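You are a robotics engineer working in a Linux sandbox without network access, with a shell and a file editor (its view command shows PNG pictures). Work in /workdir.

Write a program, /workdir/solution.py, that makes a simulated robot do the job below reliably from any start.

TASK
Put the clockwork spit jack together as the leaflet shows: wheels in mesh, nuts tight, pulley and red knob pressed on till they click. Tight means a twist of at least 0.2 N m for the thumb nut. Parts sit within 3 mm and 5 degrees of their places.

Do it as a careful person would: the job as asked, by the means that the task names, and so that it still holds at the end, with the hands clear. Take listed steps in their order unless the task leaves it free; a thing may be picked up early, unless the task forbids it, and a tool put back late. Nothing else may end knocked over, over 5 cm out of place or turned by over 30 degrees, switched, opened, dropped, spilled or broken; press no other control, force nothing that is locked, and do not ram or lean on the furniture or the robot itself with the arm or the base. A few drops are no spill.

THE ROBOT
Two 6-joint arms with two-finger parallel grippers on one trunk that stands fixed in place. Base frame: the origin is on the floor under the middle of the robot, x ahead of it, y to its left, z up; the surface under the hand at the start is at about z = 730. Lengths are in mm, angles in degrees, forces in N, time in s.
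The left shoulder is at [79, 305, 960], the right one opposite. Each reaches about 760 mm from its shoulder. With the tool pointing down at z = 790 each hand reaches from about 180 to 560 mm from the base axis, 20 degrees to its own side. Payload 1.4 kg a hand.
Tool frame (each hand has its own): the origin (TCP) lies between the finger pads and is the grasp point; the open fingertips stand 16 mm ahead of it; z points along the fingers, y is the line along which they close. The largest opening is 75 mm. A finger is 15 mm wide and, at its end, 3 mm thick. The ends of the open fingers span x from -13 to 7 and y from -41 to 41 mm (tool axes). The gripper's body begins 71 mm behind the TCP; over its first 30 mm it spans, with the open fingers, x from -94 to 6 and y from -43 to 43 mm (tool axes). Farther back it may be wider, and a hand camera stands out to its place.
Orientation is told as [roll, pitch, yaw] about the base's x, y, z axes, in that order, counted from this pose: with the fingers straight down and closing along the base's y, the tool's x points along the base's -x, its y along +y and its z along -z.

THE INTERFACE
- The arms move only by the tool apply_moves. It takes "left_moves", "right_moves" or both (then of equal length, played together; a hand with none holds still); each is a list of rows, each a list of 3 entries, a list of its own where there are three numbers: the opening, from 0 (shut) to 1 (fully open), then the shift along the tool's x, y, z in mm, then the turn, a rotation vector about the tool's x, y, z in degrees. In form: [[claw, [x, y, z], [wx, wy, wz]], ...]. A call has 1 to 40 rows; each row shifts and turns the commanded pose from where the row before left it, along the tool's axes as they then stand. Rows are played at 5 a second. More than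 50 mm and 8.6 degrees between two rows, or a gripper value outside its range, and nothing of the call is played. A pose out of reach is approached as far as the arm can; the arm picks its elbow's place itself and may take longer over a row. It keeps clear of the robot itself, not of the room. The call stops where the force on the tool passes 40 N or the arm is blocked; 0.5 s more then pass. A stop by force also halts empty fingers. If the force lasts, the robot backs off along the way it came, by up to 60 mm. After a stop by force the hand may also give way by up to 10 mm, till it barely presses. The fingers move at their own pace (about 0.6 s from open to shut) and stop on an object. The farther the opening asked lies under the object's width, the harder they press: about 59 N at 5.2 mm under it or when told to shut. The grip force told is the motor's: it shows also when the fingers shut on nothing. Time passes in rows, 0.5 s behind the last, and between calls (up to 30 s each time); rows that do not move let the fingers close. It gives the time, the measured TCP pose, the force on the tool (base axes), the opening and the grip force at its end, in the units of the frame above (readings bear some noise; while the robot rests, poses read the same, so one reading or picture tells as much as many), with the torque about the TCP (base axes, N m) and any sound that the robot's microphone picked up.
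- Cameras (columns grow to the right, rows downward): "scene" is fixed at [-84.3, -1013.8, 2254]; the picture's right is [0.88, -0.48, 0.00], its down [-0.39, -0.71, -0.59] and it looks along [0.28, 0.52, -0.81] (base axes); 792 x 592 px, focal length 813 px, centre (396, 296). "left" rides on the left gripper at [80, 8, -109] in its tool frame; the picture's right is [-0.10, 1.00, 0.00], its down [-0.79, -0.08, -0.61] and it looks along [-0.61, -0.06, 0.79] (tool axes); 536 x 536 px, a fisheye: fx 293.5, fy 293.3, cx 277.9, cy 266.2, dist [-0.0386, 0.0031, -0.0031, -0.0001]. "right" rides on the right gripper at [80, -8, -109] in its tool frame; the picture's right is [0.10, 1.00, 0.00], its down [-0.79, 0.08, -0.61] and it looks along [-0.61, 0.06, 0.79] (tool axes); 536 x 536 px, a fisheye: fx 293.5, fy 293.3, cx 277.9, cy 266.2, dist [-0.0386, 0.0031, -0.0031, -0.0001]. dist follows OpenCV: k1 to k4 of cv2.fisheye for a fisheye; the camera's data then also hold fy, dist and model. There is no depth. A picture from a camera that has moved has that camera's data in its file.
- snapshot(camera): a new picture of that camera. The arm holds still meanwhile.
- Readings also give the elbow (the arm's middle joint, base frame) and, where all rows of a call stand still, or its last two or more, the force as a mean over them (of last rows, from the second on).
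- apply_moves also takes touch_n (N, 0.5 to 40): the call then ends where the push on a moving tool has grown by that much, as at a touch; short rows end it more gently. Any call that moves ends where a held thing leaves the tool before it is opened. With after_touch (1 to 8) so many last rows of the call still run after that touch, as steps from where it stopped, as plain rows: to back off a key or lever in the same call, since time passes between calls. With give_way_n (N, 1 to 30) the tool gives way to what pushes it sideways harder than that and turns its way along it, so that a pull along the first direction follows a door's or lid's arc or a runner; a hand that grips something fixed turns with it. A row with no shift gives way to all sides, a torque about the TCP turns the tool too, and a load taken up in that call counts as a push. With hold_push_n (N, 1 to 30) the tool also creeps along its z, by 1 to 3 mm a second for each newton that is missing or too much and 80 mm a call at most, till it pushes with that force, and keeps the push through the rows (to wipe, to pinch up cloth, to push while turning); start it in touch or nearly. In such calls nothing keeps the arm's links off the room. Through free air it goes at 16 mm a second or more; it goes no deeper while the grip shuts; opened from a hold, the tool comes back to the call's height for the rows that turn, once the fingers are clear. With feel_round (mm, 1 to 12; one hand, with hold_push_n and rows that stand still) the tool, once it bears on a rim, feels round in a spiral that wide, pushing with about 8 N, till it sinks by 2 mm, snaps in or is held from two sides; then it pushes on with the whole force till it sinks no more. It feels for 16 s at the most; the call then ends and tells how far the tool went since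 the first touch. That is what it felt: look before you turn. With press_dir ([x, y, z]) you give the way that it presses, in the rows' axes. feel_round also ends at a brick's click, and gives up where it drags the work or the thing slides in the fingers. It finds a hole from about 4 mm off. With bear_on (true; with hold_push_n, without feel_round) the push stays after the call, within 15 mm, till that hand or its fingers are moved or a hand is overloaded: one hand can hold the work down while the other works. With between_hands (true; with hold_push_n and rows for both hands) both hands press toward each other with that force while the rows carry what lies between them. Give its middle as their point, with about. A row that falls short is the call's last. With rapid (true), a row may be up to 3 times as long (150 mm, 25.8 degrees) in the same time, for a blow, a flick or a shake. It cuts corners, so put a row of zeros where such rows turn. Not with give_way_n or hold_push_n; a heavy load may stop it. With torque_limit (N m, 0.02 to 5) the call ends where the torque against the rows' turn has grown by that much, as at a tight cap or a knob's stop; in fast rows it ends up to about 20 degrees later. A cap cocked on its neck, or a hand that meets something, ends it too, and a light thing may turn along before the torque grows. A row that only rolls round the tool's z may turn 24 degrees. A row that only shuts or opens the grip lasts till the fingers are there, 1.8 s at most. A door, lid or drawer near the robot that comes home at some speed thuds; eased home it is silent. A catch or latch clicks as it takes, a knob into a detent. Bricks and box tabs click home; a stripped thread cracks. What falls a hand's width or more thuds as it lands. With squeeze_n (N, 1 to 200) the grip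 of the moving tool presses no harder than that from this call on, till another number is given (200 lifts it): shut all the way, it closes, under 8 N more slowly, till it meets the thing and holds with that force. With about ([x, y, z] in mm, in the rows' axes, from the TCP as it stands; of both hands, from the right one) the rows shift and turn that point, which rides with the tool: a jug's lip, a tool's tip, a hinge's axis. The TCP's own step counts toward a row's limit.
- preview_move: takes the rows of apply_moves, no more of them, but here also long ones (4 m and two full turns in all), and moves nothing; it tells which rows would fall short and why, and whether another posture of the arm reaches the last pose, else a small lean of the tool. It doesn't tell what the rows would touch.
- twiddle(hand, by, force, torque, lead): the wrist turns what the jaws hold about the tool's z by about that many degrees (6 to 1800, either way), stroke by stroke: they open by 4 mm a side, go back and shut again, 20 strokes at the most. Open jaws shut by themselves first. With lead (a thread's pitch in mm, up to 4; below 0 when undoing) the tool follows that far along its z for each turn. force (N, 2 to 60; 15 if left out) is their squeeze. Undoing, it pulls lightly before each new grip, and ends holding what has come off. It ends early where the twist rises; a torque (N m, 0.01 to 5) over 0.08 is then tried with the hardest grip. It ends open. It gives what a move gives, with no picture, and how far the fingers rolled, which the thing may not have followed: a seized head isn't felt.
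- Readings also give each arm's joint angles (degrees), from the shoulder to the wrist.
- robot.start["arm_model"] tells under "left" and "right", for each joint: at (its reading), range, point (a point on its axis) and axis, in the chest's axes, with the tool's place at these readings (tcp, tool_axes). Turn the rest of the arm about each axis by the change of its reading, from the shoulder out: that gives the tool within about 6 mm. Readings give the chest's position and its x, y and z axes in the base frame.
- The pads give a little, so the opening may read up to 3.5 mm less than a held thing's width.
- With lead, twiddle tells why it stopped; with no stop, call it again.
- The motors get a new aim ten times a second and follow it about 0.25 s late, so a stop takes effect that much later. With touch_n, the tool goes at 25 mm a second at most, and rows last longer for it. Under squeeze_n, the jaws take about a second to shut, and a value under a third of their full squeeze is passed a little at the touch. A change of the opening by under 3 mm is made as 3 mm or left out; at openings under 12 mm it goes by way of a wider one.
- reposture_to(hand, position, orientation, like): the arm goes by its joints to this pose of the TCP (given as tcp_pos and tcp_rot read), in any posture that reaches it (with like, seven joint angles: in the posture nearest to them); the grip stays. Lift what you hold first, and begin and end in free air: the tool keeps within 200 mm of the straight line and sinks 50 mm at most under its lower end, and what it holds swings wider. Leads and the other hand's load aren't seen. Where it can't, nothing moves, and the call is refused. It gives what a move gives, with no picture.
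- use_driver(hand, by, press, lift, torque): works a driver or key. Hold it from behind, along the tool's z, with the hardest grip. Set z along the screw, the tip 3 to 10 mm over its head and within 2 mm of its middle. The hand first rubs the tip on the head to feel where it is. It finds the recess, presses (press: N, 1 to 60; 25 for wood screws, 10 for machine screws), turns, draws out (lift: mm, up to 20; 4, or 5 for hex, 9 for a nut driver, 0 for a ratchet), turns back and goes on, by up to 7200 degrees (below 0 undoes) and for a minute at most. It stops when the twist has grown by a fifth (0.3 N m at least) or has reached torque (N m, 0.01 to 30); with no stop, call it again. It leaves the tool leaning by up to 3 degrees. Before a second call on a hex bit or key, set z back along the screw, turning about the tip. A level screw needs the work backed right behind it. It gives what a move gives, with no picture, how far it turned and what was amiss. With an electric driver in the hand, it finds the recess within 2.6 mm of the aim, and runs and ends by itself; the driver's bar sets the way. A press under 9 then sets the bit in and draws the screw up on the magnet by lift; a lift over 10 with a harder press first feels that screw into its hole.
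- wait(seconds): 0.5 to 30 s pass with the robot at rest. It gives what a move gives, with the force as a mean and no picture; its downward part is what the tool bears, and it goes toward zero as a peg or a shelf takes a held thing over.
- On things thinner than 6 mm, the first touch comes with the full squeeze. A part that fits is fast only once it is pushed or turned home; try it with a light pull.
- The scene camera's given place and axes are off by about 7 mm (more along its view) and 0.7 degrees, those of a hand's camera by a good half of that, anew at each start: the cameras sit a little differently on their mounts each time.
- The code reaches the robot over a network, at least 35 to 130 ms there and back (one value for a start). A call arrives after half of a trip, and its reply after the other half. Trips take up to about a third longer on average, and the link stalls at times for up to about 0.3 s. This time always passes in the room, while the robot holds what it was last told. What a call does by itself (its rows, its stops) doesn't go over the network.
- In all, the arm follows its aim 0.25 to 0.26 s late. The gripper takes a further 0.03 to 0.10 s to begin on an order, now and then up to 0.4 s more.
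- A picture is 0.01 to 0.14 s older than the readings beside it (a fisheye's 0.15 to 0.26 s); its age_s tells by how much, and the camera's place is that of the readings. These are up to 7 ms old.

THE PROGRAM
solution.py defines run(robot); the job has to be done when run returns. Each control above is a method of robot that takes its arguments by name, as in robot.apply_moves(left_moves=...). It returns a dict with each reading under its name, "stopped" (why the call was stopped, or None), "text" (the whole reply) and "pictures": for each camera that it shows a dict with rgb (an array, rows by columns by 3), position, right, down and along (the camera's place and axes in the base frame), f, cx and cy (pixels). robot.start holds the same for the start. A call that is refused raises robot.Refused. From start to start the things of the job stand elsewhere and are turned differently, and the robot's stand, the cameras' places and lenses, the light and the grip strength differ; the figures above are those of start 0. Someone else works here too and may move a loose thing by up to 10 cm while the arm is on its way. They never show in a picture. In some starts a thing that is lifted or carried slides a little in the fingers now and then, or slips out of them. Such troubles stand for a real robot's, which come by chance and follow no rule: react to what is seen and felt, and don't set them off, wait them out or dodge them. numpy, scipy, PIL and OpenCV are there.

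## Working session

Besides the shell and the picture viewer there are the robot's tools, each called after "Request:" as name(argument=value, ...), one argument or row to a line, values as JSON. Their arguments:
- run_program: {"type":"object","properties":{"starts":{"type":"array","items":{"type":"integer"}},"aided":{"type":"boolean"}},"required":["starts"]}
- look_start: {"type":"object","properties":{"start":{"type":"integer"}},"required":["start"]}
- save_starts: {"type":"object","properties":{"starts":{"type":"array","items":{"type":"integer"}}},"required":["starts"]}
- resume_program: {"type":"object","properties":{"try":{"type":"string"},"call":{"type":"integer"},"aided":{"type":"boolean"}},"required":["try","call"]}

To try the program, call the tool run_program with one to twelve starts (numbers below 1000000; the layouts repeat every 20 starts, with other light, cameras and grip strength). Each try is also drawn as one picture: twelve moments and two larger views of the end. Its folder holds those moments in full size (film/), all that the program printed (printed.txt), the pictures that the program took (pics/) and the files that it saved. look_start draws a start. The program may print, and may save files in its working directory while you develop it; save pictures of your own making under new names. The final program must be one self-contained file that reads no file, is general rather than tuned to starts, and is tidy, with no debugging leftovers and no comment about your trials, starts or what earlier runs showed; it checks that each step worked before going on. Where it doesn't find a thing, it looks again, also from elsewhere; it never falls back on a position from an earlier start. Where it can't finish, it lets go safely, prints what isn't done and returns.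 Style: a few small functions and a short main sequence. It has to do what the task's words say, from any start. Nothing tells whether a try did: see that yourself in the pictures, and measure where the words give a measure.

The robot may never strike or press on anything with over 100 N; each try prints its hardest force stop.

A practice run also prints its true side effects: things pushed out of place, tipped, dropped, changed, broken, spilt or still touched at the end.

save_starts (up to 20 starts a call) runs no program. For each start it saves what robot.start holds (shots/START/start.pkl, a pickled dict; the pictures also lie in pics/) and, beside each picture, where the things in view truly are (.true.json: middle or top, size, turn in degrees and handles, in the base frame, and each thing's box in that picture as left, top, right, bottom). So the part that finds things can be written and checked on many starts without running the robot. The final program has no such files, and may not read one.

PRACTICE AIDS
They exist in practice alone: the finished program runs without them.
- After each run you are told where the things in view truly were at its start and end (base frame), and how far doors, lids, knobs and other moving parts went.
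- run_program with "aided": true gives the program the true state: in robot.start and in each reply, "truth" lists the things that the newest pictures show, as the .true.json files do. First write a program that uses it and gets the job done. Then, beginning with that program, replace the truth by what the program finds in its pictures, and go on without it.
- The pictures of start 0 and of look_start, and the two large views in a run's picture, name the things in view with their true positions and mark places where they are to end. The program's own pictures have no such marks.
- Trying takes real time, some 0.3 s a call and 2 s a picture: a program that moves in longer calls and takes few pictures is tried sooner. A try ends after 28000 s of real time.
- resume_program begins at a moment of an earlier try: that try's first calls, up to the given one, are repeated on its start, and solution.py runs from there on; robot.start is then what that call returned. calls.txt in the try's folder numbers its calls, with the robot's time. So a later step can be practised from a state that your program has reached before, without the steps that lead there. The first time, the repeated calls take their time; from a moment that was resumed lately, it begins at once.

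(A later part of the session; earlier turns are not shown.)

```bash
cd /workdir && cat src/75_seat.py src/80_main.py src/90_run.py src/05_head.py
```

```text
# ---------------------------------------------------------------- putting parts on their pegs

PRESSED = pulley, knob
HOME = 2.7     # a part that comes this near to its height is down
TIGHT = 0.42   # the twist on a nut to go for, with the wrist's friction


def seat_pose(frame_pose, seat, yaw=0.0):
    return frame_pose @ pose([*seat.at, seat.height], turn(UP, yaw))


def seat_stop(bench, seat):
    poses = np.concatenate([seat_pose(bench.frame.T, seat, yaw) @ seat.kind.twins for yaw in seat.yaws])
    return Stop(poses, 0.0, bench.relief().rise(seat.kind.shape, poses[0]), True)


def jack_in(bench, view, without=None):
    """The frame's pose as one view shows it; a part to do without counts only as being in the way."""
    jack, blockers = bench.jack(without), [without.body] if without else []
    trust = trust_about(bench.frame.T, view.T, [1.5, 1.5, 1.5, 0.3, 0.3, 0.3])
    spread = np.linalg.inv(trust) + np.diag(np.square([5, 5, 0, 0, 0, 3]))
    T, share, _ = fit(jack, bench.frame.T, [view], np.linalg.inv(spread), (6, 4, 3, 2, 1.5, 1, 1, 0.7, 0.7), blockers)
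    say('jack', round(share, 2), gap(T, bench.frame.T))
    snap(view, bench.frame.middle, 130, [(jack, T), *blockers], f'jack {share:.2f}')
    if share < 0.32:
        bench.frame.sure = False
        raise Stuck("the frame isn't where it was")
    return T


def follow_jack(bench, view, without=None):
    """Takes over where a view shows the jack to stand, but not how aslant; gives the pose as seen."""
    seen = jack_in(bench, view, without)
    bench.move_jack(nudged(bench.frame.T, gap(seen, bench.frame.T) * [1, 1, 1, 0, 0, 1]))
    return seen


def height_over(bench, thing, views):
    """How much higher a part on the jack sits than it should, the share of its edges that the views show there, and its pose."""
    for view in views:
        view.T = bench.frame.T @ inverse(jack_in(bench, view, thing)) @ view.T
    bodies, spread = bench.bodies_near(thing.middle, thing), np.array([0.7, 0.7, 1.5, 0.7, 0.7, 3])
    guesses = [raised(thing.T, height) for height in range(0, 13, 3)]
    guesses += [thing.T @ pose(R=turn(UP, yaw)) for yaw in range(-56, 17, 8) if yaw and thing.kind is pawl]
    fits = [fit(thing.shape, guess, views, spread, (2, 1.5, 1, 0.7), bodies) for guess in guesses]
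    T, share, _ = max(fits, key=lambda found: found[1] * (1.3 if (found[0] - thing.T)[2, 3] < HOME else 1))
    say('height', thing.kind.name, len(views), [(round(f[1], 2), (f[0] - thing.T)[2, 3].round(1)) for f in fits], gap(T, thing.T))
    snap(views[0], thing.middle, thing.shape.radius + 25, [(thing.shape, T)], f'seated {share:.2f}')
    return carry(T - thing.T, thing.shape.corners)[:, 2].max(), share, T


def home_of(bench, seat, T):
    """Where a part that is turned like T has to end on a seat."""
    return seat_pose(bench.frame.T, seat, heading((inverse(bench.frame.T) @ T)[:3, 0]) if len(seat.yaws) > 1 else seat.yaws[0])


def askew(thing, T):
    """Whether a part that is seen at T points the wrong way; only the pawl is free to."""
    return thing.kind is pawl and abs(gap(T, thing.T)[5]) > 3.5


def is_home(bench, thing, views=()):
    """Whether a part sits on its peg as it should by now; where it doesn't, it is taken to be as it is seen."""
    thing.T, thing.sure = thing.T if thing.kind is nut else home_of(bench, thing.seat, thing.T), True
    height, share, T = height_over(bench, thing, views) if views else (0, 0, None)
    if height > HOME - 0.5 or share < 0.3 or askew(thing, T):
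        height, share, T = height_over(bench, thing, look_round(bench, thing.middle, 170))
    if share < 0.2:
        bench.things.remove(thing)
        bench.lost[thing.kind] = thing.middle
        raise Stuck(f"the {thing.kind.name} isn't on its peg")
    home = thing.clicked if thing.kind in PRESSED else height < HOME and not askew(thing, T)
    thing.T = thing.T if home else T
    return home


def hover(bench, arm, seat):
    """Hangs a held part over its peg and measures both; gives the pose that it is to end in."""
    stop, goal = next_stop(bench, arm, [seat_stop(bench, seat)])
    place = inverse(bench.frame.T) @ goal
    bench.go(arm, eased(arm, raised(goal, stop.rise + 6) @ inverse(arm.held)))
    view = arm.look()
    in_hand(arm, view)
    arm.thing.T = arm.part
    return seat.kind.nearest(follow_jack(bench, view, arm.thing) @ place, arm.part)


def tap_in(arm, seat, goal):
    """Taps a part on its peg's tip, each time at the likeliest place, till it slips over it; gives its offset from the goal then."""
    tip, errors = raised(goal, seat.lead), np.stack(np.meshgrid(*[np.arange(-6, 6.1, 0.5)] * 3, indexing="ij"), -1)
    along = errors @ unit(tip[:3, 3] - (arm.tool() @ arm.camera())[:3, 3])    # a camera errs most along its line of sight
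    odds = (1 + ((errors ** 2).sum(-1) - along ** 2) / 6 + along ** 2 / 24) ** -3.5
    aside = 0.0
    for _ in range(round(20 / seat.catch ** 2) + 8):
        rim = (odds * errors[..., 2]).sum() / odds.sum()
        wish = errors[:, :, 0, :2].reshape(-1, 2)[cv2.GaussianBlur(odds.sum(2), (0, 0), 2).argmax()] + aside
        steer(arm, tip, [*wish, rim + 4])
        arm.settle(pose([*wish, rim + 3]) @ tip @ inverse(arm.held), 1.0, arm.held[:3, 3], 2)
        at = steer(arm, tip, [*wish, rim - 5], 2)
        if at[2] < rim - 1.5:
            at = steer(arm, tip, [*at[:2], rim - 9], 2)
        caught, below = 0.9 * np.exp(-((errors - at)[..., :2] ** 2).sum(-1) ** 2 / seat.catch ** 4) + 0.003, errors[..., 2] - at[2]
        inside = odds * caught * (1 + (np.minimum(below, 7) - seat.sink) ** 2 / 3) ** -3
        if np.linalg.norm(at[:2] - wish) > 9:
            break
        odds = odds * (1 - caught) * (1 + below ** 2 / 3) ** -3
        say('tap', wish, round(rim, 1), at, arm.force, (inside.sum() / odds.sum()).round(2))
        if inside.sum() > 4 * odds.sum():
            return at + seat.lead * UP
        aside = 2.5 * (inside.sum() > 0.5 * odds.sum() and not aside)    # where it may be in, a tap beside the hole tells the tip's height
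        odds += inside
    raise Stuck(f"the {seat.kind.name} doesn't find its peg")


def slide_home(arm, seat, goal, at):
    """Lowers a part along its peg; where it catches, a toothed one is turned to and fro and any other shifted."""
    kind, toothed = seat.kind, seat.kind in (large_wheel, small_wheel, fly)
    for k in range(13):
        twist = (-1) ** k * ((k + 1) // 2 % 3) * (8 if toothed else {bridge: 1.5, ratchet: 4, key: 4}.get(kind, 0))
        aside, turned = turn(UP, 135 * k)[:2, 0] * min(2 * k, 4) * (not toothed), goal @ pose(R=turn(UP, twist))
        for height in np.r_[np.arange(at[2] - (12 if k == 0 else 5), 6, -12), -4 if k == 0 else -2]:
            at = steer(arm, turned, [*0.7 * at[:2] + aside, height])
            say('slide', twist, aside, round(height), at, gap(arm.part, goal)[3:], arm.force)
            if at[2] > height + 4:
                break
        low = min(HOME, 1.3 + 0.3 * k) if toothed else HOME    # teeth that stand on teeth hold it only a little higher
        if np.linalg.norm(at[:2]) > 12 or at[2] < low and (k > 2 or kind is not bridge):
            break
    if np.linalg.norm(at[:2]) > 12 or at[2] > np.clip(seat.lead - 10, HOME, 11):    # from well down its peg it may still drop home
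        raise Stuck(f"the {kind.name} doesn't go home")


def press_home(arm, goal, at):
    """Presses a part on, harder and harder, till it clicks."""
    for arm.push in range(6, 31, 3):
        at = steer(arm, goal, at - UP)
        say('press', arm.push, at, arm.force)
        if arm.thing.clicked:
            return
    raise Stuck(f"the {arm.thing.kind.name} doesn't click")


def mount(bench, arm, seat):
    """Puts the part in a hand on its seat; a nut only on top of its thread."""
    thing, goal = arm.thing, hover(bench, arm, seat)
    with suppress(Slipped):    # over its peg it may well drop home
        at = tap_in(arm, seat, goal)
        if seat.kind in PRESSED:
            press_home(arm, goal, at)
        elif seat.kind is not nut:
            slide_home(arm, seat, goal, at)
    say('end', gap(arm.part, goal))
    thing.seat = seat
    let_go(bench, arm, raised(home_of(bench, seat, arm.part), (seat.lead - seat.sink) * (seat.kind is nut)))
    if not is_home(bench, thing, [arm.look()]) and seat.kind is not nut:
        raise Stuck(f"the {thing.kind.name} doesn't sit right")
    return thing


def sweep(bench, arm, thing):
    """The longest run of free tool poses that grip a nut and go clockwise round it, 8 degrees apart."""
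    grip, turns = pose([0, 0, 22], FINGERS_DOWN), np.arange(0, 720, 8)
    poses = np.array([thing.T @ pose(R=turn(UP, -angle)) @ grip for angle in turns])
    free = (arm.ease(poses) > 5) & (bench.relief(without=thing).hand_room(poses, 36) > 1.0)
    ends = np.flatnonzero(np.diff(np.r_[0, free, 0])).reshape(-1, 2)
    first, last = ends[np.diff(ends).argmax()] if len(ends) else (0, 0)
    return poses[first:min(last, first + 30)]


def twist_on(arm, thing):
    """The torque about a nut's axis that the hand bears."""
    return arm.torque[2] + np.cross(arm.tool()[:3, 3] - thing.T[:3, 3], arm.force)[2] / 1000


def regrip(arm, poses, squeeze):
    """Turns the open hand back through the poses and shuts it at the first."""
    here = np.argmin([np.linalg.norm(arm.solve(T) - arm.joints) for T in poses])
    arm.follow([arm.solve(T) for T in poses[here::-1]], free=True)
    if np.linalg.norm(arm.settle(poses[0], 1.5, tries=2)) > 6:
        raise Stuck("the fingers don't get round the nut")
    arm.grip(0, squeeze_n=squeeze)
    if abs(arm.width - 24.5) > 3.5:
        raise Stuck("the fingers missed the nut")


def ease_off(arm):
    arm.relax()
    arm.grip(35)


def tighten(arm, thing, poses):
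    """Turns a nut on by small steps, feeling the twist; tells whether it is tight."""
    regrip(arm, poses, 60)
    twists = []
    for angle in range(4, min(8 * len(poses), 81), 4):
        arm.follow([arm.solve(nudged(poses[0], np.r_[0, 0, 0, -angle * UP], thing.T[:3, 3]))])
        twists.append(twist_on(arm, thing))
        if twists[-1] > TIGHT:
            break
    say('tighten', np.round(twists, 2).tolist())
    ease_off(arm)
    return min(twists[-2:]) > 0.75 * TIGHT


def screw_down(bench, thing):
    """Spins a nut down its thread, stroke by stroke, and tightens it."""
    arm = max(bench.arms, key=lambda arm: len(sweep(bench, arm, thing)) - np.linalg.norm(arm.tool()[:3, 3] - thing.middle) / 100)
    if len(poses := sweep(bench, arm, thing)) < 6:
        raise Stuck("there is no room to turn a nut")
    bench.go(arm, raised(poses[len(poses) // 2], 30), 35)
    follow_jack(bench, arm.look())
    poses, turned, home = sweep(bench, arm, thing), 0, seat_pose(bench.frame.T, thing.seat)
    arm.settle(raised(poses[len(poses) // 2], 15), 1.5)
    arm.move(poses[len(poses) // 2], 4)
    while turned < 9 * 360:
        regrip(arm, poses, 25)
        stopped = arm.follow([arm.solve(raised(T, -1.5 * (turned < 360) - k / 45)) for k, T in enumerate(poses)], torque_limit=0.15)
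        stroke = 8 * np.argmin([np.linalg.norm(arm.solve(T) - arm.joints) for T in poses]) + 8
        say('stroke', turned, stroke, stopped, (arm.tool() - poses[0])[:3, 3], arm.force, twist_on(arm, thing).round(2))
        ease_off(arm)
        turned += stroke
        thing.T = raised(thing.T, -min(stroke / 360, (thing.T - home)[2, 3]))
        poses = sweep(bench, arm, thing)
        likely = stopped and (stroke < 40 or (thing.T - home)[2, 3] < 2.5)
        if (likely or turned > 7 * 360) and tighten(arm, thing, poses):
            thing.T = home
            arm.move(raised(arm.tool(), 30), 6)
            if is_home(bench, thing, [arm.look()]):
                return
            raise Stuck("a nut sits too high")
    arm.move(raised(arm.tool(), 30), 6)
    height, _, T = height_over(bench, thing, look_round(bench, thing.middle, 170))
    if height > 4.5:
        thing.T, thing.sure, thing.seat = T, False, None
    raise Stuck("a nut doesn't come tight")
# ---------------------------------------------------------------- the job

TRIES, SEARCHES = 8, 3    # how often a step may fail, and a search for a part


def whole_jack():
    return Shape(FRAME.placed(pose()), *[seat.kind.shape.placed(seat_pose(pose(), seat, seat.yaws[0])) for seat in SEATS])


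def in_the_way(bench, site):
    """A loose part that would lie too near the jack on this site to be taken up with ease."""
    for thing in bench.loose:
        distance = footing(site, thing.middle) - thing.shape.radius
        if distance < 100:
            reliefs = bench.relief(), Relief([bench.mat, Thing(whole_jack(), site), *bench.loose])
            plain, beside = (taking(bench, relief, thing.kind, thing.T @ thing.kind.twins)[0].min() for relief in reliefs)
            if distance < 12 or beside > plain + REGRASP:
                return thing


def choose_site(bench):
    """The frame's place for the work: on the bare table within easy reach of both hands, with few parts in the way."""
    sites = [pose([x, y, TABLE_TOP], turn(UP, heading(bench.mat.T[:3, 0]) - 90)) for x in range(280, 351, 5) for y in range(-60, 61, 10)]
    sites = [T for T in sites if 70 - TABLE_HALF[0] < carry(inverse(bench.mat.T), T[:3, 3])[0] < -195]
    return min(sites, key=lambda T: np.linalg.norm(T[:2, 3] - SITE) / 60
               + sum(np.clip((60 - footing(T, thing.middle)) / 30, 0, 1) for thing in bench.loose))


def bring_frame(bench):
    """Clears a place in front of the robot and carries the frame there."""
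    site = choose_site(bench)
    while thing := in_the_way(bench, site):
        stops = list(rests(bench, thing, free_spots(bench, thing), False))
        aside = Stop(np.concatenate([stop.poses for stop in stops]), np.concatenate([stop.extra for stop in stops]), 25, False)
        arm = fetch(bench, lambda: thing, aside)
        put_down(bench, arm, next_stop(bench, arm, [aside])[1])
    yaws = np.arange(0, 360, 15)
    poses = np.array([site @ pose(R=turn(UP, yaw)) for yaw in yaws])
    free = (bench.relief(bench.frame).room(poses, FRAME.skin(6.0)) > 4) | (yaws % 180 == 0)
    goal = Stop(poses[free], np.where(yaws % 180, 3 * REGRASP + np.abs(wrap(yaws, 180)) / 10, yaws / 90)[free], 45, False)
    while min(frame.apart(bench.frame.T, T) @ np.array([1, 4]) for T in poses[::12]) > 40:
        arm = fetch(bench, lambda: bench.frame, goal)
        put_down(bench, arm, next_stop(bench, arm, [goal])[1])
        follow_jack(bench, arm.look())


def part_for(bench, seat):
    """The handiest loose part for a seat."""
    if not any(thing.kind is seat.kind for thing in bench.loose):
        search(bench, seat.kind)
    place = seat_pose(bench.frame.T, seat)[:3, 3]
    return min((thing for thing in bench.loose if thing.kind is seat.kind), key=lambda thing: np.linalg.norm(thing.middle - place))


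def fill(bench, seat):
    """Puts a part on a seat and makes it fast; one that sits badly there is taken off and put on anew."""
    thing = next((thing for thing in bench.seated if thing.seat == seat), None)
    if not thing or not is_home(bench, thing) and seat.kind is not nut:
        thing = mount(bench, fetch(bench, lambda: thing or part_for(bench, seat), seat_stop(bench, seat)), seat)
    if seat.kind is nut:
        screw_down(bench, thing)


def persist(bench, step, *arguments):
    """Does a step, beginning anew with empty hands where something goes amiss."""
    for arm in bench.arms:
        arm.wish, arm.shunned, bench.in_vain = None, [], 0
    for tries in range(TRIES):
        try:
            if tries:
                recover(bench)
            return step(bench, *arguments)
        except Stuck as trouble:
            say('TROUBLE', trouble)
            if tries == TRIES - 1 or bench.in_vain > SEARCHES:
                raise
            print(f"Trying again, as {trouble}.")
def run(robot):
    bench, to_do = Bench(robot), list(SEATS)
    try:
        get_bearings(bench)
        persist(bench, bring_frame)
        while to_do:
            persist(bench, fill, to_do[0])
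            to_do.pop(0)
    except Exception as trouble:
        say('CRASH', traceback.format_exc())
        print(f"Not done, as {trouble}:", ", ".join(seat.kind.name for seat in to_do))
        for arm in bench.arms:
            with suppress(Stuck, robot.Refused):
                unload(bench, arm)
    for arm in bench.arms:
        with suppress(Stuck, robot.Refused):
            bench.park(arm)
"""Puts the clockwork spit jack together.

The hand cameras and the arms are calibrated on the jack's frame and the mat, and the parts are found by matching models of them to the
pictures. The frame is carried within reach of both hands. Then each part in the leaflet's order is taken up, measured in the fingers, felt
onto its peg, made fast and looked at. Lengths are in mm, angles in degrees, and poses are 4 x 4 matrices.
"""
from collections import namedtuple
from contextlib import suppress
from copy import copy
from functools import cache, cached_property, lru_cache
from itertools import product

import cv2
import numpy as np
from numpy.lib.stride_tricks import sliding_window_view
from scipy.spatial.transform import Rotation
```

```bash
cd /workdir && cat ih.py ck.py t/common.py; cat src/50_fit.py src/27_kinds.py
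```

```text
"""dataset of in-hand pictures: cases(run) yields (tag, arm, view) with arm.thing/held set to the prior"""
from ck import *
import re,types,dev
KN={k.name:k for k in [frame]+[s.kind for s in SEATS]}
def cases(d,only=None):
    run=d.split('/')[-1]; B=ck(run,'bring_frame'); pm=picmap(run); V={}
    with open(d+'/views.pk','rb') as f:
        while True:
            try: e=pickle.load(f)
            except EOFError: break
            if e[1]=='hand': V[e[0]]=e
    kind=None; L=open(d+'/log.txt').read().split('\n')
    for i,l in enumerate(L):
        m=re.search(r'## plan (.*?) \d+ cost',l)
        if m: kind=KN[m.group(1)]; first=True
        if '## in hand' in l:
            n=int(l[1:l.index(']')]); was,first=first,False
            if only and n not in only or n not in V: continue
            _,_,side,q,w,VT,(T,),truth=V[n]; arm=B.arms[side=='right']
            steps=[np.array(eval(s)) for s in re.findall(r'\((\[.*?\])\)',l.replace('array',''))]; s=steps['SLID' in l]
            f=pm[n]; j=json.load(open(f[:-3]+'json')); j['rgb']=cv2.imread(f)[...,::-1].copy(); v=arm.own(View(j),q,w)
            arm.q,arm.slack,arm.width=q,np.zeros(6),w; H=inverse(arm.tool())@T
            arm.thing=Thing(kind.shape,T,kind); arm.held=pose(H[:3,3]-s[:3],turn(-s[3:])@H[:3,:3]); v.old=H; v.first=was
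            yield f"{run.replace('_start',':')}:{n}",arm,v
RUNS=sorted(glob.glob('/workdir/runs/04[23579]_*')+glob.glob('/workdir/runs/050_*'))
def crop(v,kind,T,txt,T2=None):
    c=carry(T,kind.shape.middle); half=kind.shape.radius+20; z=unit(c-v.eye); x=unit(np.cross(v.T[:3,1],z)); y=np.cross(z,x); sc=110/half
    a,b=np.meshgrid((np.arange(220)-110)/sc,(np.arange(220)-110)/sc); im=cv2.remap(v.rgb,v.project(c+a[...,None]*x+b[...,None]*y).astype(np.float32),None,cv2.INTER_CUBIC)
    im=(255*(im/255)**.6).astype(np.uint8); Ln=np.linalg.norm(c-v.eye)
    for P,col in ((T,(0,255,0)),(T2,(255,0,255))):
        for p in (v.trace(kind.shape,P,[],3)[0]-v.eye if P is not None else []):
            u=int(round(p@x/(p@z)*Ln*sc+110)); w=int(round(p@y/(p@z)*Ln*sc+110))
            if 0<=u<219 and 0<=w<219: im[w,u:u+2]=col
    for k,t in enumerate(txt.split('\n')): cv2.putText(im,t,(2,12+13*k),0,.42,(255,255,0),1)
    return im
def sheet(ims,name='v/m.png',w=6):
    ims=list(ims)
    while len(ims)%w: ims.append(0*ims[0])
    cv2.imwrite(name,np.vstack([np.hstack(ims[i:i+w]) for i in range(0,len(ims),w)])[...,::-1])
from dev import *
import types,io
say=lambda *a:print('##',*a); snap=lambda *a:None
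import dev; dev.say=say; dev.snap=snap
class Upk(pickle.Unpickler):
    def persistent_load(s,k): return SEATS[k[1]] if isinstance(k,tuple) else None if k=='LOG' else getattr(dev,k)
def ck(run,name):
    B=Upk(open(glob.glob(f'/workdir/runs/{run}*')[0]+f'/{name}.pk','rb')).load()[1]
    for a in B.arms: a.wish=None; a.shunned=[]
    return B
def picmap(run):
    d=sorted(glob.glob(f'/workdir/runs/{run}*'))[0]
    ns=[int(l.split()[0]) for l in open(d+'/calls.txt') if 'snapshot' in l]; fs=sorted(glob.glob(d+'/pics/*.png'),key=lambda f:int(os.path.basename(f).split('_')[0]))[3:]
    return dict(zip(ns[::-1],fs[::-1]))
def pic(B,run,n):
    """view number n (LOG.n after the snapshot) of a run, placed by the arm model"""
    f=picmap(run)[n]; d=json.load(open(f[:-3]+'json')); d['rgb']=cv2.imread(f)[...,::-1].copy()
    arm=B.arms[f.endswith('right.png')]; v=View(d); T=TRUNK@v.T@inverse(arm.lens); q=arm.joints_for(T[None])[0]
    here,J=arm.rates(q); q=q+np.linalg.solve(J.T@J+.01*np.eye(6),J.T@gap(T,here))
    w=([75]+[float(l.split(' w ')[1].split()[0]) for l in open(os.path.dirname(f)+'/../log.txt') if ' w ' in l and '##' not in l and int(l[1:l.index(']')])<=n and l.split()[1]==arm.side[0]])[-1]
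    v.n=n; return arm.own(v,q,w)
def pics(B,run,a,b): return [pic(B,run,n) for n in sorted(picmap(run)) if a<=n<=b]
def ck_before(run,n):
    d=glob.glob(f'/workdir/runs/{run}')[0]; name=None
    for l in open(d+'/log.txt'):
        if '=====' in l and int(l[1:l.index(']')])<=n and 'finished' not in l: name=l.split()[3]
    return ck(run+'/..'[:0],name)
def ck(run,name):
    B=Upk(open((glob.glob(f'/workdir/runs/{run}')+glob.glob(f'/workdir/runs/{run}*'))[0]+f'/{name}.pk','rb')).load()[1]
    for a in B.arms: a.wish=None; a.shunned=[]
    return B
import pickle,time,sys,io,glob,traceback,os,resource
np.set_printoptions(precision=1,suppress=True,linewidth=220,legacy='1.25')
cv2.setNumThreads(1)
G=globals()
class Rec:
    def __init__(s,robot,n=0): s.r=robot; s.start=robot.start; s.Refused=robot.Refused; s.n=n; s.f=open('log.txt','w',buffering=1); s.truth=robot.start.get('truth') or []; G['LOG']=s; s.clock=0
    def say(s,*a): print(f'[{s.n}]',*a,file=s.f)
    def __getattr__(s,name):
        def call(**k):
            try: r=getattr(s.r,name)(**k)
            except s.Refused as e: s.say('!! REFUSED',name,str(e)[:200]); raise
            s.n+=name!='preview_move'
            if r.get('truth'): s.truth=r['truth']
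            if name!='snapshot':
                side=k.get('hand') or ('left' if 'left_moves' in k else 'right'); o={a:b for a,b in k.items() if 'moves' not in a} if name!='reposture_to' else 'anchor'; s.clock=r.get('clock')
                extra=[l for l in r['text'].split('\n') if l and 'joints allow' not in l and 'stops so far' not in l and not l.startswith(('left_','right_','clock','chest','truth'))]
                s.say(side[0],len(k.get(side+'_moves',[])),o or '',r.get(side+'_tcp_pos'),'F',r.get(side+'_wrist_force'),'M',r.get(side+'_torque'),'w',r.get(side+'_gripper_width'),r.get(side+'_gripper_force'),'!! '*bool(extra)+' | '.join(extra)[:300])
            return r
        return call
def say(*a): LOG.say('##',*a)
class Pk(pickle.Pickler):
    def persistent_id(s,o):
        if isinstance(o,(Rec,)): return 'LOG'
        if isinstance(o,Seat): return ('seat',SEATS.index(o))
        if isinstance(o,(type,Shape,Kind)):
            for k,v in G.items():
                if v is o: return k
class Upk(pickle.Unpickler):
    def persistent_load(s,k): return SEATS[k[1]] if isinstance(k,tuple) else G[k]
def keep(name,o):
    o.known=(None,None)
    pass
    Pk(open(f'{name}.pk','wb')).dump((LOG.n,o)); say('=====',name,'clock',LOG.clock,'cpu',round(time.process_time()),'MB',resource.getrusage(0).ru_maxrss//1024,time.strftime('%H:%M'))
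def back(robot,path):
    Rec(robot); LOG.n,o=Upk(open(path,'rb')).load()
    o.in_vain=0
    for a in o.arms: a.wish=None; a.shunned=[]
    for t in o.things: t.clicked=getattr(t,"clicked",False)
    return o
def snap(v,c,half,things,name):
    c=np.array(c,float); z=unit(c-v.eye); x=unit(np.cross(z,UP)) if abs(z[2])<0.97 else unit(np.cross(v.T[:3,1],z)); y=np.cross(z,x); scale=150/half
    a,b=np.meshgrid((np.arange(300)-150)/scale,(np.arange(300)-150)/scale); im=cv2.remap(v.rgb,v.project(c+a[...,None]*x+b[...,None]*y).astype(np.float32),None,cv2.INTER_CUBIC)
    im=(255*(im/255)**.65).astype(np.uint8); L=np.linalg.norm(c-v.eye)
    for k,(s,T) in enumerate(things):
        for p in v.trace(s,T,[t for j,t in enumerate(things) if j!=k],2.5)[0]-v.eye:
            u=int(round(p@x/(p@z)*L*scale+150)); w=int(round(p@y/(p@z)*L*scale+150))
            if 0<=u<299 and 0<=w<299: im[w:w+1+(half<60),u:u+1+(half<60)]=[(0,255,0),(255,0,255),(0,255,255),(255,0,0)][k%4]
    cv2.putText(im,f'{LOG.n} {name}',(2,14),0,.5,(255,255,0),1); cv2.imwrite(f'x{LOG.n:04d}_{name.split()[0]}.jpg',im[...,::-1])
    with open('views.pk','ab') as f: pickle.dump((LOG.n,name,v.arm.side,v.q,v.width,v.T,[T for s,T in things],LOG.truth),f)
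_persist=persist
def persist(bench,step,*a):
    keep('s%d'%SEATS.index(a[0]) if a else step.__name__,bench); return _persist(bench,step,*a)
_run=run
def run(robot):
    try: _run(Rec(robot))
    except Exception: say('CRASH',traceback.format_exc()); raise
    say('===== finished',LOG.clock,round(time.process_time()),time.strftime('%H:%M'))
def resume(robot,path,last=17):
    B=back(robot,path); name=os.path.basename(path)[:-3]; first=int(name[1:]) if name[0]=='s' else 0
    try:
        if name=='bring_frame': persist(B,bring_frame)
        for seat in SEATS[first:last]: persist(B,fill,seat)
        keep('s%d'%last,B)
    except Exception: say('CRASH',traceback.format_exc()); raise
    for a in B.arms: B.park(a)
_follow=Arm.follow
def follow_logged(s,path,claw=None,free=False,**o):
    q0,j0,lead0,bias0,aim0=s.q.copy(),s.joints.copy(),s.lead.copy(),s.bias.copy(),s.aim.copy()
    r=_follow(s,path,claw,free,**o)
    with open('arm.pk','ab') as f: pickle.dump((LOG.n,s.side,free,bool(r),q0,j0,lead0,bias0,aim0,np.array(path[-8:]),len(path),s.aim,s.lead,s.q,s.joints,s.thing and s.thing.kind.name,s.force,s.torque),f)
    return r
Arm.follow=follow_logged
# ---------------------------------------------------------------- fitting

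def fit(shape, guess, views, spread, blurs=(4, 3, 2, 1.5, 1, 1, 0.7), blockers=()):
    """Lays a thing's edges on those in the views, from a guess that is good to spread (mm and degrees, or an information matrix).

    Gives the pose, the share of its edges that were found, and the information on the pose."""
    T, trust = guess, np.diag(1 / np.square(spread)) if np.ndim(spread) == 1 else spread
    for blur in blurs:
        H, g, found, count = (sum(x) for x in zip(*[v.pull(shape, T, blockers, blur) for v in views]))
        T = nudged(T, np.linalg.solve(H + trust, g + trust @ gap(guess, T)))
    return T, found / max(count, 20), H


def trust_about(T, about, spread):
    """The information on a pose T whose doubts are given at another pose, in the axes of that one."""
    A = np.kron(np.eye(2), about[:3, :3].T) @ lever(about[:3, 3] - T[:3, 3])
    return A.T / np.square(spread) @ A


def top_view(view, low, high, z, size):
    """The picture as it lies on a level plane, with x along rows and y along columns; and the plane's points."""
    grid = np.stack(np.meshgrid(np.arange(low[0], high[0], size), np.arange(low[1], high[1], size), [z], indexing="ij"), -1)[:, :, 0]
    return sample(view.rgb, view.project(grid)), grid
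# ---------------------------------------------------------------- the parts, and how they can be held

Grasp = namedtuple("Grasp", "T width flaw")    # the tool's pose in the part's axes, the width held, and what speaks against it
Hold = namedtuple("Hold", "low high width floor azimuths at flaw", defaults=(0, [0], (0, 0), 0))    # an upright band that the pads may take
PAD_POINTS = np.array([[2.0, 0, 13.5], [2, 0, 11], [0, 0, 7], [-1, 0, 2]])
FINGERS_DOWN = np.diag([-1.0, 1.0, -1.0])
ROUND = range(0, 360, 10)


def leaning(azimuth, pitch):
    """The tool's axes with the fingers pointing so far off straight down, toward the azimuth."""
    return turn(UP, azimuth) @ turn([0, 1, 0], -pitch) @ FINGERS_DOWN


class Kind:
    """A sort of part. Spins are the turns about its axis that change nothing, and flip is such a turn end for end."""

    def __init__(self, name, shape, weight, holds, spins=ROUND, flip=None, lean=0):
        self.name, self.shape, self.weight, self.holds, self.flip = name, shape, weight, holds, flip
        self.heavy = weight >= 3    # such a part is only held from above
        self.lean = lean    # degrees off upright from which it still drops on its foot
        self.spins = np.array([pose(R=turn(UP, angle)) for angle in spins])
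        self.twins = self.spins if flip is None else np.concatenate([self.spins, flip @ self.spins])

    def nearest(self, T, like):
        """T at the spin and flip that come nearest to another pose."""
        T = T if self.flip is None or T[:3, 2] @ like[:3, 2] > 0 else T @ self.flip
        M = inverse(T) @ like
        angle, period = np.degrees(np.arctan2(M[1, 0] - M[0, 1], M[0, 0] + M[1, 1])), 360 / len(self.spins)
        return T @ pose(R=turn(UP, angle if len(self.spins) == len(ROUND) else round(angle / period) * period))

    def apart(self, A, B):
        """How far two poses lie apart, in millimetres and degrees."""
        A = self.nearest(A, B)
        return np.linalg.norm(carry(A, self.shape.middle) - carry(B, self.shape.middle)), np.linalg.norm(gap(A, B)[3:])

    @cached_property
    def grasps(self):
        found, tip = [], fingers(0).corners[fingers(0).corners[:, 2] > 0]
        skin, pitches = self.shape.skin(5.0 if self.heavy else 2.5), range(-20, 61, 10) if self.heavy else range(-140, 141, 10)
        for (rank, hold), pitch, pad in product(enumerate(self.holds), pitches, PAD_POINTS):
            R, middle = leaning(0, pitch), (hold.low + hold.high) / 2
            clear = max(middle, hold.floor + 2 - ((tip - pad) @ R[2]).min())    # a height at which the fingertips keep off the floor
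            for height in {clear, middle} if abs(pitch) > 40 and clear > middle + 2 else {clear}:
                line = pad + np.outer(np.arange(hold.low, hold.high, 0.5) - height, R[2])
                contact = 0.5 * (fingers(0).distance(line + [0, 1, 0]) < 0).sum()
                for azimuth in hold.azimuths if contact >= 4 else []:
                    T = pose([*hold.at, height], leaning(azimuth, pitch)) @ pose(-pad)
                    points = carry(inverse(T), skin)
                    if fingers(round(hold.width) + 5).distance(points).min() > 1 and WRIST.distance(points).min() > 5:
                        found.append(Grasp(T, hold.width, hold.flaw + 0.3 * rank + 6 / contact + pad[2] / 20 + 1.5 * (pad[2] > 12)))
        return found


OVER = turn([1, 0, 0], 180)
frame = Kind("frame", FRAME, 12.3, [Hold(28, 58, 6, 22, ROUND[::2], PINS[0])], [0])
barrel = Kind("spring barrel", BARREL, 2.0, [Hold(34, 55, 16, 26)], lean=15)
large_wheel = Kind("large wheel", LARGE_WHEEL, 1.0, [Hold(37, 55, 15.6, 33), Hold(55, 69, 9.8, 55)])
small_wheel = Kind("small wheel", SMALL_WHEEL, 0.7, [Hold(38, 55, 15.6, 39), Hold(8, 24, 12.6)])
fly = Kind("fly", FLY, 0.5, [Hold(43, 55, 12.4, 43.5, (0, 180)), Hold(43, 55, 42.4, 0, (90, 270)),
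                             Hold(8, 30, 12.4, 0, ROUND[::2])], (0, 180))
pillar = Kind("pillar", PILLAR, 0.5, [Hold(28, 56, 15.6), Hold(49, 56, 15.8), Hold(22, 34, 15.2)], flip=pose([0, 0, 56], OVER))
bridge = Kind("bridge", BRIDGE, 3.0, [Hold(0, 4.9, 37.3, -12, (0, 180), (-22, 0.2)),
                                      Hold(4.9, 26.2, 9.6, 5, (80, 90, 100, 260, 270, 280), BELL_POST, 3)], [0])
nut = Kind("thumb nut", NUT, 0.4, [Hold(4, 15, 25.2, 1)], lean=15)
ratchet = Kind("ratchet", RATCHET, 0.3, [Hold(0, 9, 31.6, 0, (0, 30, 60))], range(0, 360, 90), lean=30)
pawl = Kind("pawl", PAWL, 0.1, [Hold(0, 9, 12, 0, (0, 180, 20, 200, -20, 160, 40, 220)),
                                Hold(0, 9, 28.3, 0, (90, 270), (8.1, 0), 2)], [0], lean=15)
key = Kind("key", KEY, 0.3, [Hold(25, 38, 4.6, 25, (0, 180)), Hold(0, 20, 12.4, 0, (0, 90, 180, 270)),
                             Hold(26, 36, 44.8, 0, (90, 270))], (0, 180))
pulley = Kind("pulley", PULLEY, 0.1, [Hold(0, 13, 30.2)], lean=30)
bell = Kind("bell", BELL, 0.8, [Hold(19.6, 30.4, 15.8, 19.5), Hold(0, 8, 49)], lean=30)
knob = Kind("red knob", KNOB, 0.05, [Hold(0, 12, 13.2)], lean=15)

# A part's place in the frame's axes. Lead is how far it goes down from its peg's tip, sink how much of that it goes unforced,
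# and catch how far off the tip it still slips over it.
Seat = namedtuple("Seat", "kind at height lead sink catch yaws", defaults=[7, 1.7, (0,)])
SEATS = [Seat(barrel, ARBOR, PLATE, 81.5), Seat(large_wheel, PINS[0], PLATE, 46), Seat(small_wheel, PINS[1], PLATE, 46),
         Seat(fly, PINS[2], PLATE, 46, yaws=range(0, 180, 15)), *[Seat(pillar, at, PLATE, 72.2) for at in STUDS],
         Seat(bridge, (0, 0), DECK - 4.9, 25), *[Seat(nut, at, DECK, 11.3, 5) for at in STUDS],
         Seat(ratchet, ARBOR, DECK, 21, catch=1.0), Seat(pawl, PAWL_PIN, DECK, 13, yaws=(-25,)), Seat(key, ARBOR, DECK + 9, 12, catch=0.8),
         Seat(pulley, PINS[0], DECK + 1.5, 8.5, 6.5), Seat(bell, BELL_POST, DECK + 4, 19), Seat(knob, BELL_POST, DECK + 34, 5.8, 4.5)]
```

```bash
cd /workdir && cat _t.py _t2.py | head -80; cat src/40_arm.py
```

```text
from ih import *
import dev
dev.say=lambda *a:0
for run,n in [('043_start34',158),('049_start59',154),('043_start31',158),('042_start2',155),('050_start74',159),('050_start41',170),('047_start54',155),('050_start41',591)]:
    for tag,arm,v in cases('/workdir/runs/'+run,[n]):
        tool=arm.tool(); k=arm.thing.kind; best=(0,)
        for tilt,spin in product(range(-40,41,5),range(-18,19,6)):
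            g=tool@pose([0,0,8])@pose(R=turn([0,1,0],tilt))@pose([0,0,-8])@arm.held; g=nudged(g,np.r_[0,0,0,g[:3,2]*spin],carry(tool,[0,0,8]))
            T,sh,_=fit(k.shape,g,[v],trust_about(g,tool,[4,1,4,2,4,4]),(6,4,3,2,1.5,1,1,.7))
            if sh>best[0]: best=(sh,T)
        H=inverse(tool)@best[1]; D=H@inverse(arm.held)
        print(tag,round(best[0],2),'shift',D[:3,3].round(1),'turn',turn_of(D).round(1),'axis',arm.held[:3,2].round(2))
from ih import *
import collections
R=sum((pickle.load(open(f'v/ih{k}.pkl','rb')) for k in (0,1)),[])
show={}; ns=collections.Counter()
for tag,k,first,prior,old,(a,b) in R:
    ma,mb=a[0]*a[1],b[0]*b[1]; slid=b[0]>1.35*a[0] and b[1]>a[1]; c=b if slid else a; ns[k]+=slid
    if c[0]<0.265 and (k!='frame' or c[0]<.2): show[tag]=(k,c,slid,first,gap(c[2],prior))
print(len(show),dict(ns)); order=sorted(show,key=lambda t:show[t][1][0]); ims={}
for d in RUNS:
    run=d.split('/')[-1].replace('_start',':'); ns=[int(t.split(':')[2]) for t in order if t.startswith(run+':')]
    for tag,arm,v in cases(d,ns) if ns else []:
        k,c,slid,first,g=show[tag]; ims[tag]=crop(v,KN[k],arm.tool()@c[2],f'{tag}\n{c[0]:.2f} {c[1]:.0f} '+'slid'*int(slid)+' 1st'*first)
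sheet([ims[t] for t in order[:30]],'v/s0.png')
# ---------------------------------------------------------------- the arms

JOINTS = [0, 1, 3, 4, 5, 6]
FRICTION = np.array([0.32, 0.42, 0.45, 0.37, 0.35, 0.36])   # degrees that a joint trails its command
REACH_FRICTION = np.array([0, 0.0013, 0, 0, 0, 0])          # and more for each millimetre that the hand reaches out
PLAY = np.array([0.2, 0.05, 0.0, 0.0, 0.06, 0.03])          # degrees that a link trails its motor
SAG = np.array([0.0, 0.055, 0.06, 0.35, 0.45, 0.0])         # degrees that a joint gives to each N m
STIFFNESS = np.radians([80, 80, 80, 10, 10, 10])            # N m for each degree that a joint is off its command
STRETCH = 22    # degrees that the elbow stays bent
TRUNK = nudged(np.eye(4), np.array([0, 0, 0, 0, -0.66, 0]), 960 * UP)    # the trunk leans back a little, which no reading tells


class Stuck(Exception):
    """A step that cannot be done as things stand."""


class Slipped(Stuck):
    """A part has left the fingers."""


class Arm:
    """One arm, steered by true poses: fault holds its joint offsets and its camera's place on the mount."""

    def __init__(self, robot, side):
        self.robot, self.side = robot, side
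        model, chest = robot.start["arm_model"][side], robot.start["chest position"]
        self.zero, self.limits = np.array(model["at"])[JOINTS], np.array(model["range"])[JOINTS]
        self.pivots, self.axes = carry(TRUNK, np.add(model["point"], chest))[JOINTS], unit(model["axis"] @ TRUNK[:3, :3].T)[JOINTS]
        self.tip = TRUNK @ pose(np.add(model["tcp"], chest), Rotation.from_matrix(np.transpose(model["tool_axes"])).as_matrix())
        self.base = self.pivots[0]
        self.fault, self.slack, self.q, self.claw = np.zeros(12), np.zeros(6), self.zero, 1.0
        self.thing, self.held, self.push = None, None, 0.0    # what the hand holds, its pose in the tool's axes, and a push on it
        self.wish, self.shunned = None, []    # wish is the tool's pose that a step is after; those that failed are shunned
        self.note(robot.start)
        self.slack, self.lead, self.bias, self.aim = np.zeros(6), np.zeros(6), np.zeros(6), self.q
        self.lens = inverse(self.chain(self.q)[0]) @ TRUNK @ View(robot.start["pictures"][side]).T
        self.mount_seen, self.white = None, None    # what the fingers tell of the camera's place, and the mat's tints in its pictures

    @property
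    def joints(self):
        return self.q + self.slack

    @property
    def part(self):
        """The pose of what the hand holds."""
        return self.tool() @ self.held

    @property
    def load(self):
        return self.thing and (self.thing.shape, self.held)

    def chain(self, q):
        """The tool's pose at these joint angles, with each joint's axis and a point on it."""
        R, shift, axes, pivots = np.eye(3), np.zeros(3), np.zeros((6, 3)), np.zeros((6, 3))
        for i, angle in enumerate(np.radians(q - self.zero)):
            axes[i], pivots[i] = R @ self.axes[i], R @ self.pivots[i] + shift
            R = R @ cv2.Rodrigues(self.axes[i] * angle)[0]
            shift = pivots[i] - R @ self.pivots[i]
        return pose(shift, R) @ self.tip, axes, pivots

    def rates(self, q, point=None):
        """The tool's pose, and how a point riding with it shifts and turns for a degree of each joint."""
        T, axes, pivots = self.chain(q)
        return T, np.vstack([np.radians(np.cross(axes, (T[:3, 3] if point is None else point) - pivots)).T, axes.T])

    def bend(self, q):
        """How much farther the joints truly stand than they read."""
        T, axes, pivots = self.chain(q)
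        middles = np.vstack([pivots[:1], (pivots[1:-1] + pivots[2:]) / 2, [carry(T, [-40, 0, -90])]])
        weights = np.triu(np.tile([0, 1.4, 1.0, 0.45, 0.4, 0.7], (6, 1))) * 9.81e-3
        arms = weights @ middles - weights.sum(1)[:, None] * pivots
        return self.fault[:6] + SAG * (axes[:, 1] * arms[:, 0] - axes[:, 0] * arms[:, 1])

    def tool(self, q=None):
        """The tool's true pose, now or at other readings."""
        q = self.joints if q is None else q
        return self.chain(q + self.bend(q))[0]

    def camera(self):
        """The camera's true pose in the tool's axes."""
        return nudged(self.lens, self.fault[6:])

    def joints_for(self, poses):
        """The joint angles at which the chain ends in each of the poses."""
        (e1, n, _, _, e5, e6), (p1, p2, p3, p4, p5, p6) = self.axes, self.pivots
        wrist, M = p6 + e6 * ((p5 - p6) @ e6), poses @ inverse(self.tip)
        goal = M[:, :3, :3] @ wrist + M[:, :3, 3]
        yaw = angle_about(e1, wrist - p1, goal - p1)
        goal, ahead, aside = (swivel(e1, -yaw, v) for v in (goal - p1, M[:, :3, :3] @ e6, M[:, :3, :3] @ e5))
        pitch = angle_about(n, e5, np.cross(n, ahead) * np.sign(np.cross(n, e6) @ e5))
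        lean = angle_about(e5, e6, swivel(n, -pitch, ahead))
        roll = angle_about(e6, e5, swivel(e5, -lean, swivel(n, -pitch, aside)))
        upper, fore, span = (v - (v @ n)[..., None] * n for v in (p3 - p2, p4 - p3, goal + p1 - p2 - swivel(n, pitch, wrist - p4)))
        cosine = ((span ** 2).sum(1) - upper @ upper - fore @ fore) / (2 * np.linalg.norm(upper) * np.linalg.norm(fore))
        elbow = np.degrees(np.arccos(np.clip(cosine, -1, 1))) * np.sign(angle_about(n, upper, fore)) - angle_about(n, upper, fore)
        shoulder = angle_about(n, upper + swivel(n, elbow, fore), span)
        return wrap(self.zero + np.c_[yaw, shoulder, elbow, pitch - shoulder - elbow, lean, roll])

    def ease(self, poses):
        """By how many degrees the joints keep off their limits at each of these true poses; the wrist bends less on a stretched arm."""
        true = self.joints_for(poses)
        read = true - self.fault[:6] - SAG * [0, 5, 3, 1, 0, 0]
        return np.c_[np.minimum(true, read) - self.limits[:, 0] - [0, 0, STRETCH, 0, 0, 0], self.limits[:, 1] - np.maximum(true, read),
                     64 + 0.45 * true[:, 2] - true[:, 3]].min(1)

    def solve(self, T):
        """The readings at which the tool truly stands at T."""
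        if self.ease(T[None])[0] < -2:
            raise Stuck("a pose is out of reach")
        q = self.joints_for(T[None])[0]
        here, J = self.rates(q)
        q = q + np.linalg.solve(J.T @ J + 0.01 * np.eye(6), J.T @ gap(T, here))
        return q - self.bend(q)

    def note(self, reply):
        """Takes in the readings of a reply."""
        if self.thing:
            self.thing.clicked |= "snap" in reply["text"] or "click" in reply["text"]
        read = TRUNK @ pose(reply[self.side + "_tcp_pos"],
                            Rotation.from_euler("xyz", reply[self.side + "_tcp_rot"], degrees=True).as_matrix() @ FINGERS_DOWN)
        rough = np.array(reply[self.side + "_joint angles"])[JOINTS]
        here, J = self.rates(rough)
        self.shift_to(rough + np.linalg.solve(J.T @ J + np.eye(6), J.T @ gap(read, here)))
        self.width = reply[self.side + "_gripper_width"]
        self.force, self.torque = (np.array(reply[self.side + name]) for name in ("_wrist_force", "_torque"))

    def shift_to(self, q):
        self.slack = np.clip(self.slack - (q - self.q), -PLAY, PLAY)
        self.q = q

    def anchor(self):
        """Gives the command anew as a whole pose, since rows are steps from the last one and any stop of either arm shifts that."""
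        T = inverse(TRUNK) @ self.chain(self.aim)[0]
        orientation = Rotation.from_matrix(T[:3, :3] @ FINGERS_DOWN).as_euler("xyz", degrees=True)
        with suppress(self.robot.Refused):
            self.note(self.robot.reposture_to(hand=self.side, position=T[:3, 3].tolist(), orientation=orientation.tolist(),
                                              like=np.insert(self.q, 2, 0).tolist()))

    def play(self, aims, claw=None, **options):
        """Commands these joint angles one after the other; gives why the arm stopped, if it did."""
        self.claw = self.claw if claw is None else claw
        rows, last = [], self.chain(self.aim)[0]
        for T in (self.chain(q)[0] for q in aims):
            step = gap(T, last)
            count = int(max(np.linalg.norm(step[:3]) / 48, np.linalg.norm(step[3:]) / 8.2)) + 1
            for _ in range(count):
                rows.append([self.claw, *((step.reshape(2, 3) / count) @ last[:3, :3]).tolist()])
                last = nudged(last, step / count)
        self.aim = aims[-1]
        for first in range(0, len(rows), 40):
            reply = self.robot.apply_moves(**{self.side + "_moves": rows[first:first + 40]}, **options)
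            self.note(reply)
            if reply["stopped"] or "out of reach" in reply["text"]:
                self.aim, self.lead = self.q + self.effort(self.q) * (self.width > 1.2), np.zeros(6)
                self.anchor()
                break
        if self.thing and self.width < 1.2:
            raise Slipped(f"the {self.thing.kind.name} has slipped out of the fingers")
        return reply["stopped"]

    def effort(self, q):
        """How far the command has to lie beyond the joints for the hand to bear its load and push it down."""
        if not self.thing:
            return 0
        T, axes, pivots = self.chain(q)
        middle, foot = carry(T @ self.held, [self.thing.shape.middle, np.zeros(3)])
        return np.cross(axes, self.thing.kind.weight * (middle - pivots) - self.push * (foot - pivots))[:, 2] / 1000 / STIFFNESS

    def follow(self, path, claw=None, free=False, **options):
        """Leads the links along a path of joint angles, each command ahead by the joint's friction; in free air it learns from the miss."""
        here, lead, aims = self.joints, self.lead, []
        friction = FRICTION + PLAY + REACH_FRICTION * np.linalg.norm(self.chain(path[-1])[0][:2, 3] - self.base[:2])
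        for q in path:
            way = np.clip((q - here) / 0.08, -1, 1)
            lead = lead * (1 - np.abs(way)) + way * friction
            aims.append(q + lead + self.bias + self.effort(q))
            here = q
        self.lead, stopped = lead, self.play(aims, claw, **options)
        if free and not stopped and np.linalg.norm(gap(self.tool(), self.tool(here))[:3]) < 15:
            self.bias = np.clip(self.bias + 0.4 * (here - self.joints), -1.5, 1.5)
        return stopped

    def line(self, T, step=30.0, start=None):
        """Joint angles along the straight way to T."""
        here = self.tool() if start is None else start
        way = gap(T, here)
        count = int(max(np.linalg.norm(way[:3]), 5 * np.linalg.norm(way[3:])) / step) + 1
        return [self.solve(nudged(here, way * k / count)) for k in range(1, count + 1)]

    def move(self, T, step, **options):
        return self.follow(self.line(T, step), **options)

    def settle(self, T, within=0.5, about=np.zeros(3), tries=4):
        """Repeats the command till a point of the tool rests near its place; gives what is still missing."""
        for k in range(tries + 1):
            miss = carry(T, about) - carry(self.tool(), about)
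            if k == tries or np.linalg.norm(miss * [1, 1, 0.5]) < within:
                return miss
            if self.follow([self.solve(T)] * 2, free=True):
                raise Stuck("the hand has met something")

    def relax(self):
        """Stops pushing on whatever the hand touches."""
        self.push, self.lead = 0.0, np.zeros(6)
        self.follow([self.joints])

    def grip(self, opening, **options):
        """Sets the fingers' opening (mm) with the arm at rest."""
        self.play([self.aim], float(np.clip(opening / 75, 0, 1)), **options)

    def look(self):
        return self.own(View(self.robot.snapshot(camera=self.side)["pictures"][self.side]), self.joints, self.width)

    def own(self, view, q, width):
        """Places a view that this arm took at the given readings."""
        view.arm, view.q, view.width, view.T = self, q, width, self.tool(q) @ self.camera()
        view.masks = [(shape, inverse(self.camera())) for shape in (PALM, fingers(round(width), 0.7))]
        return view
```

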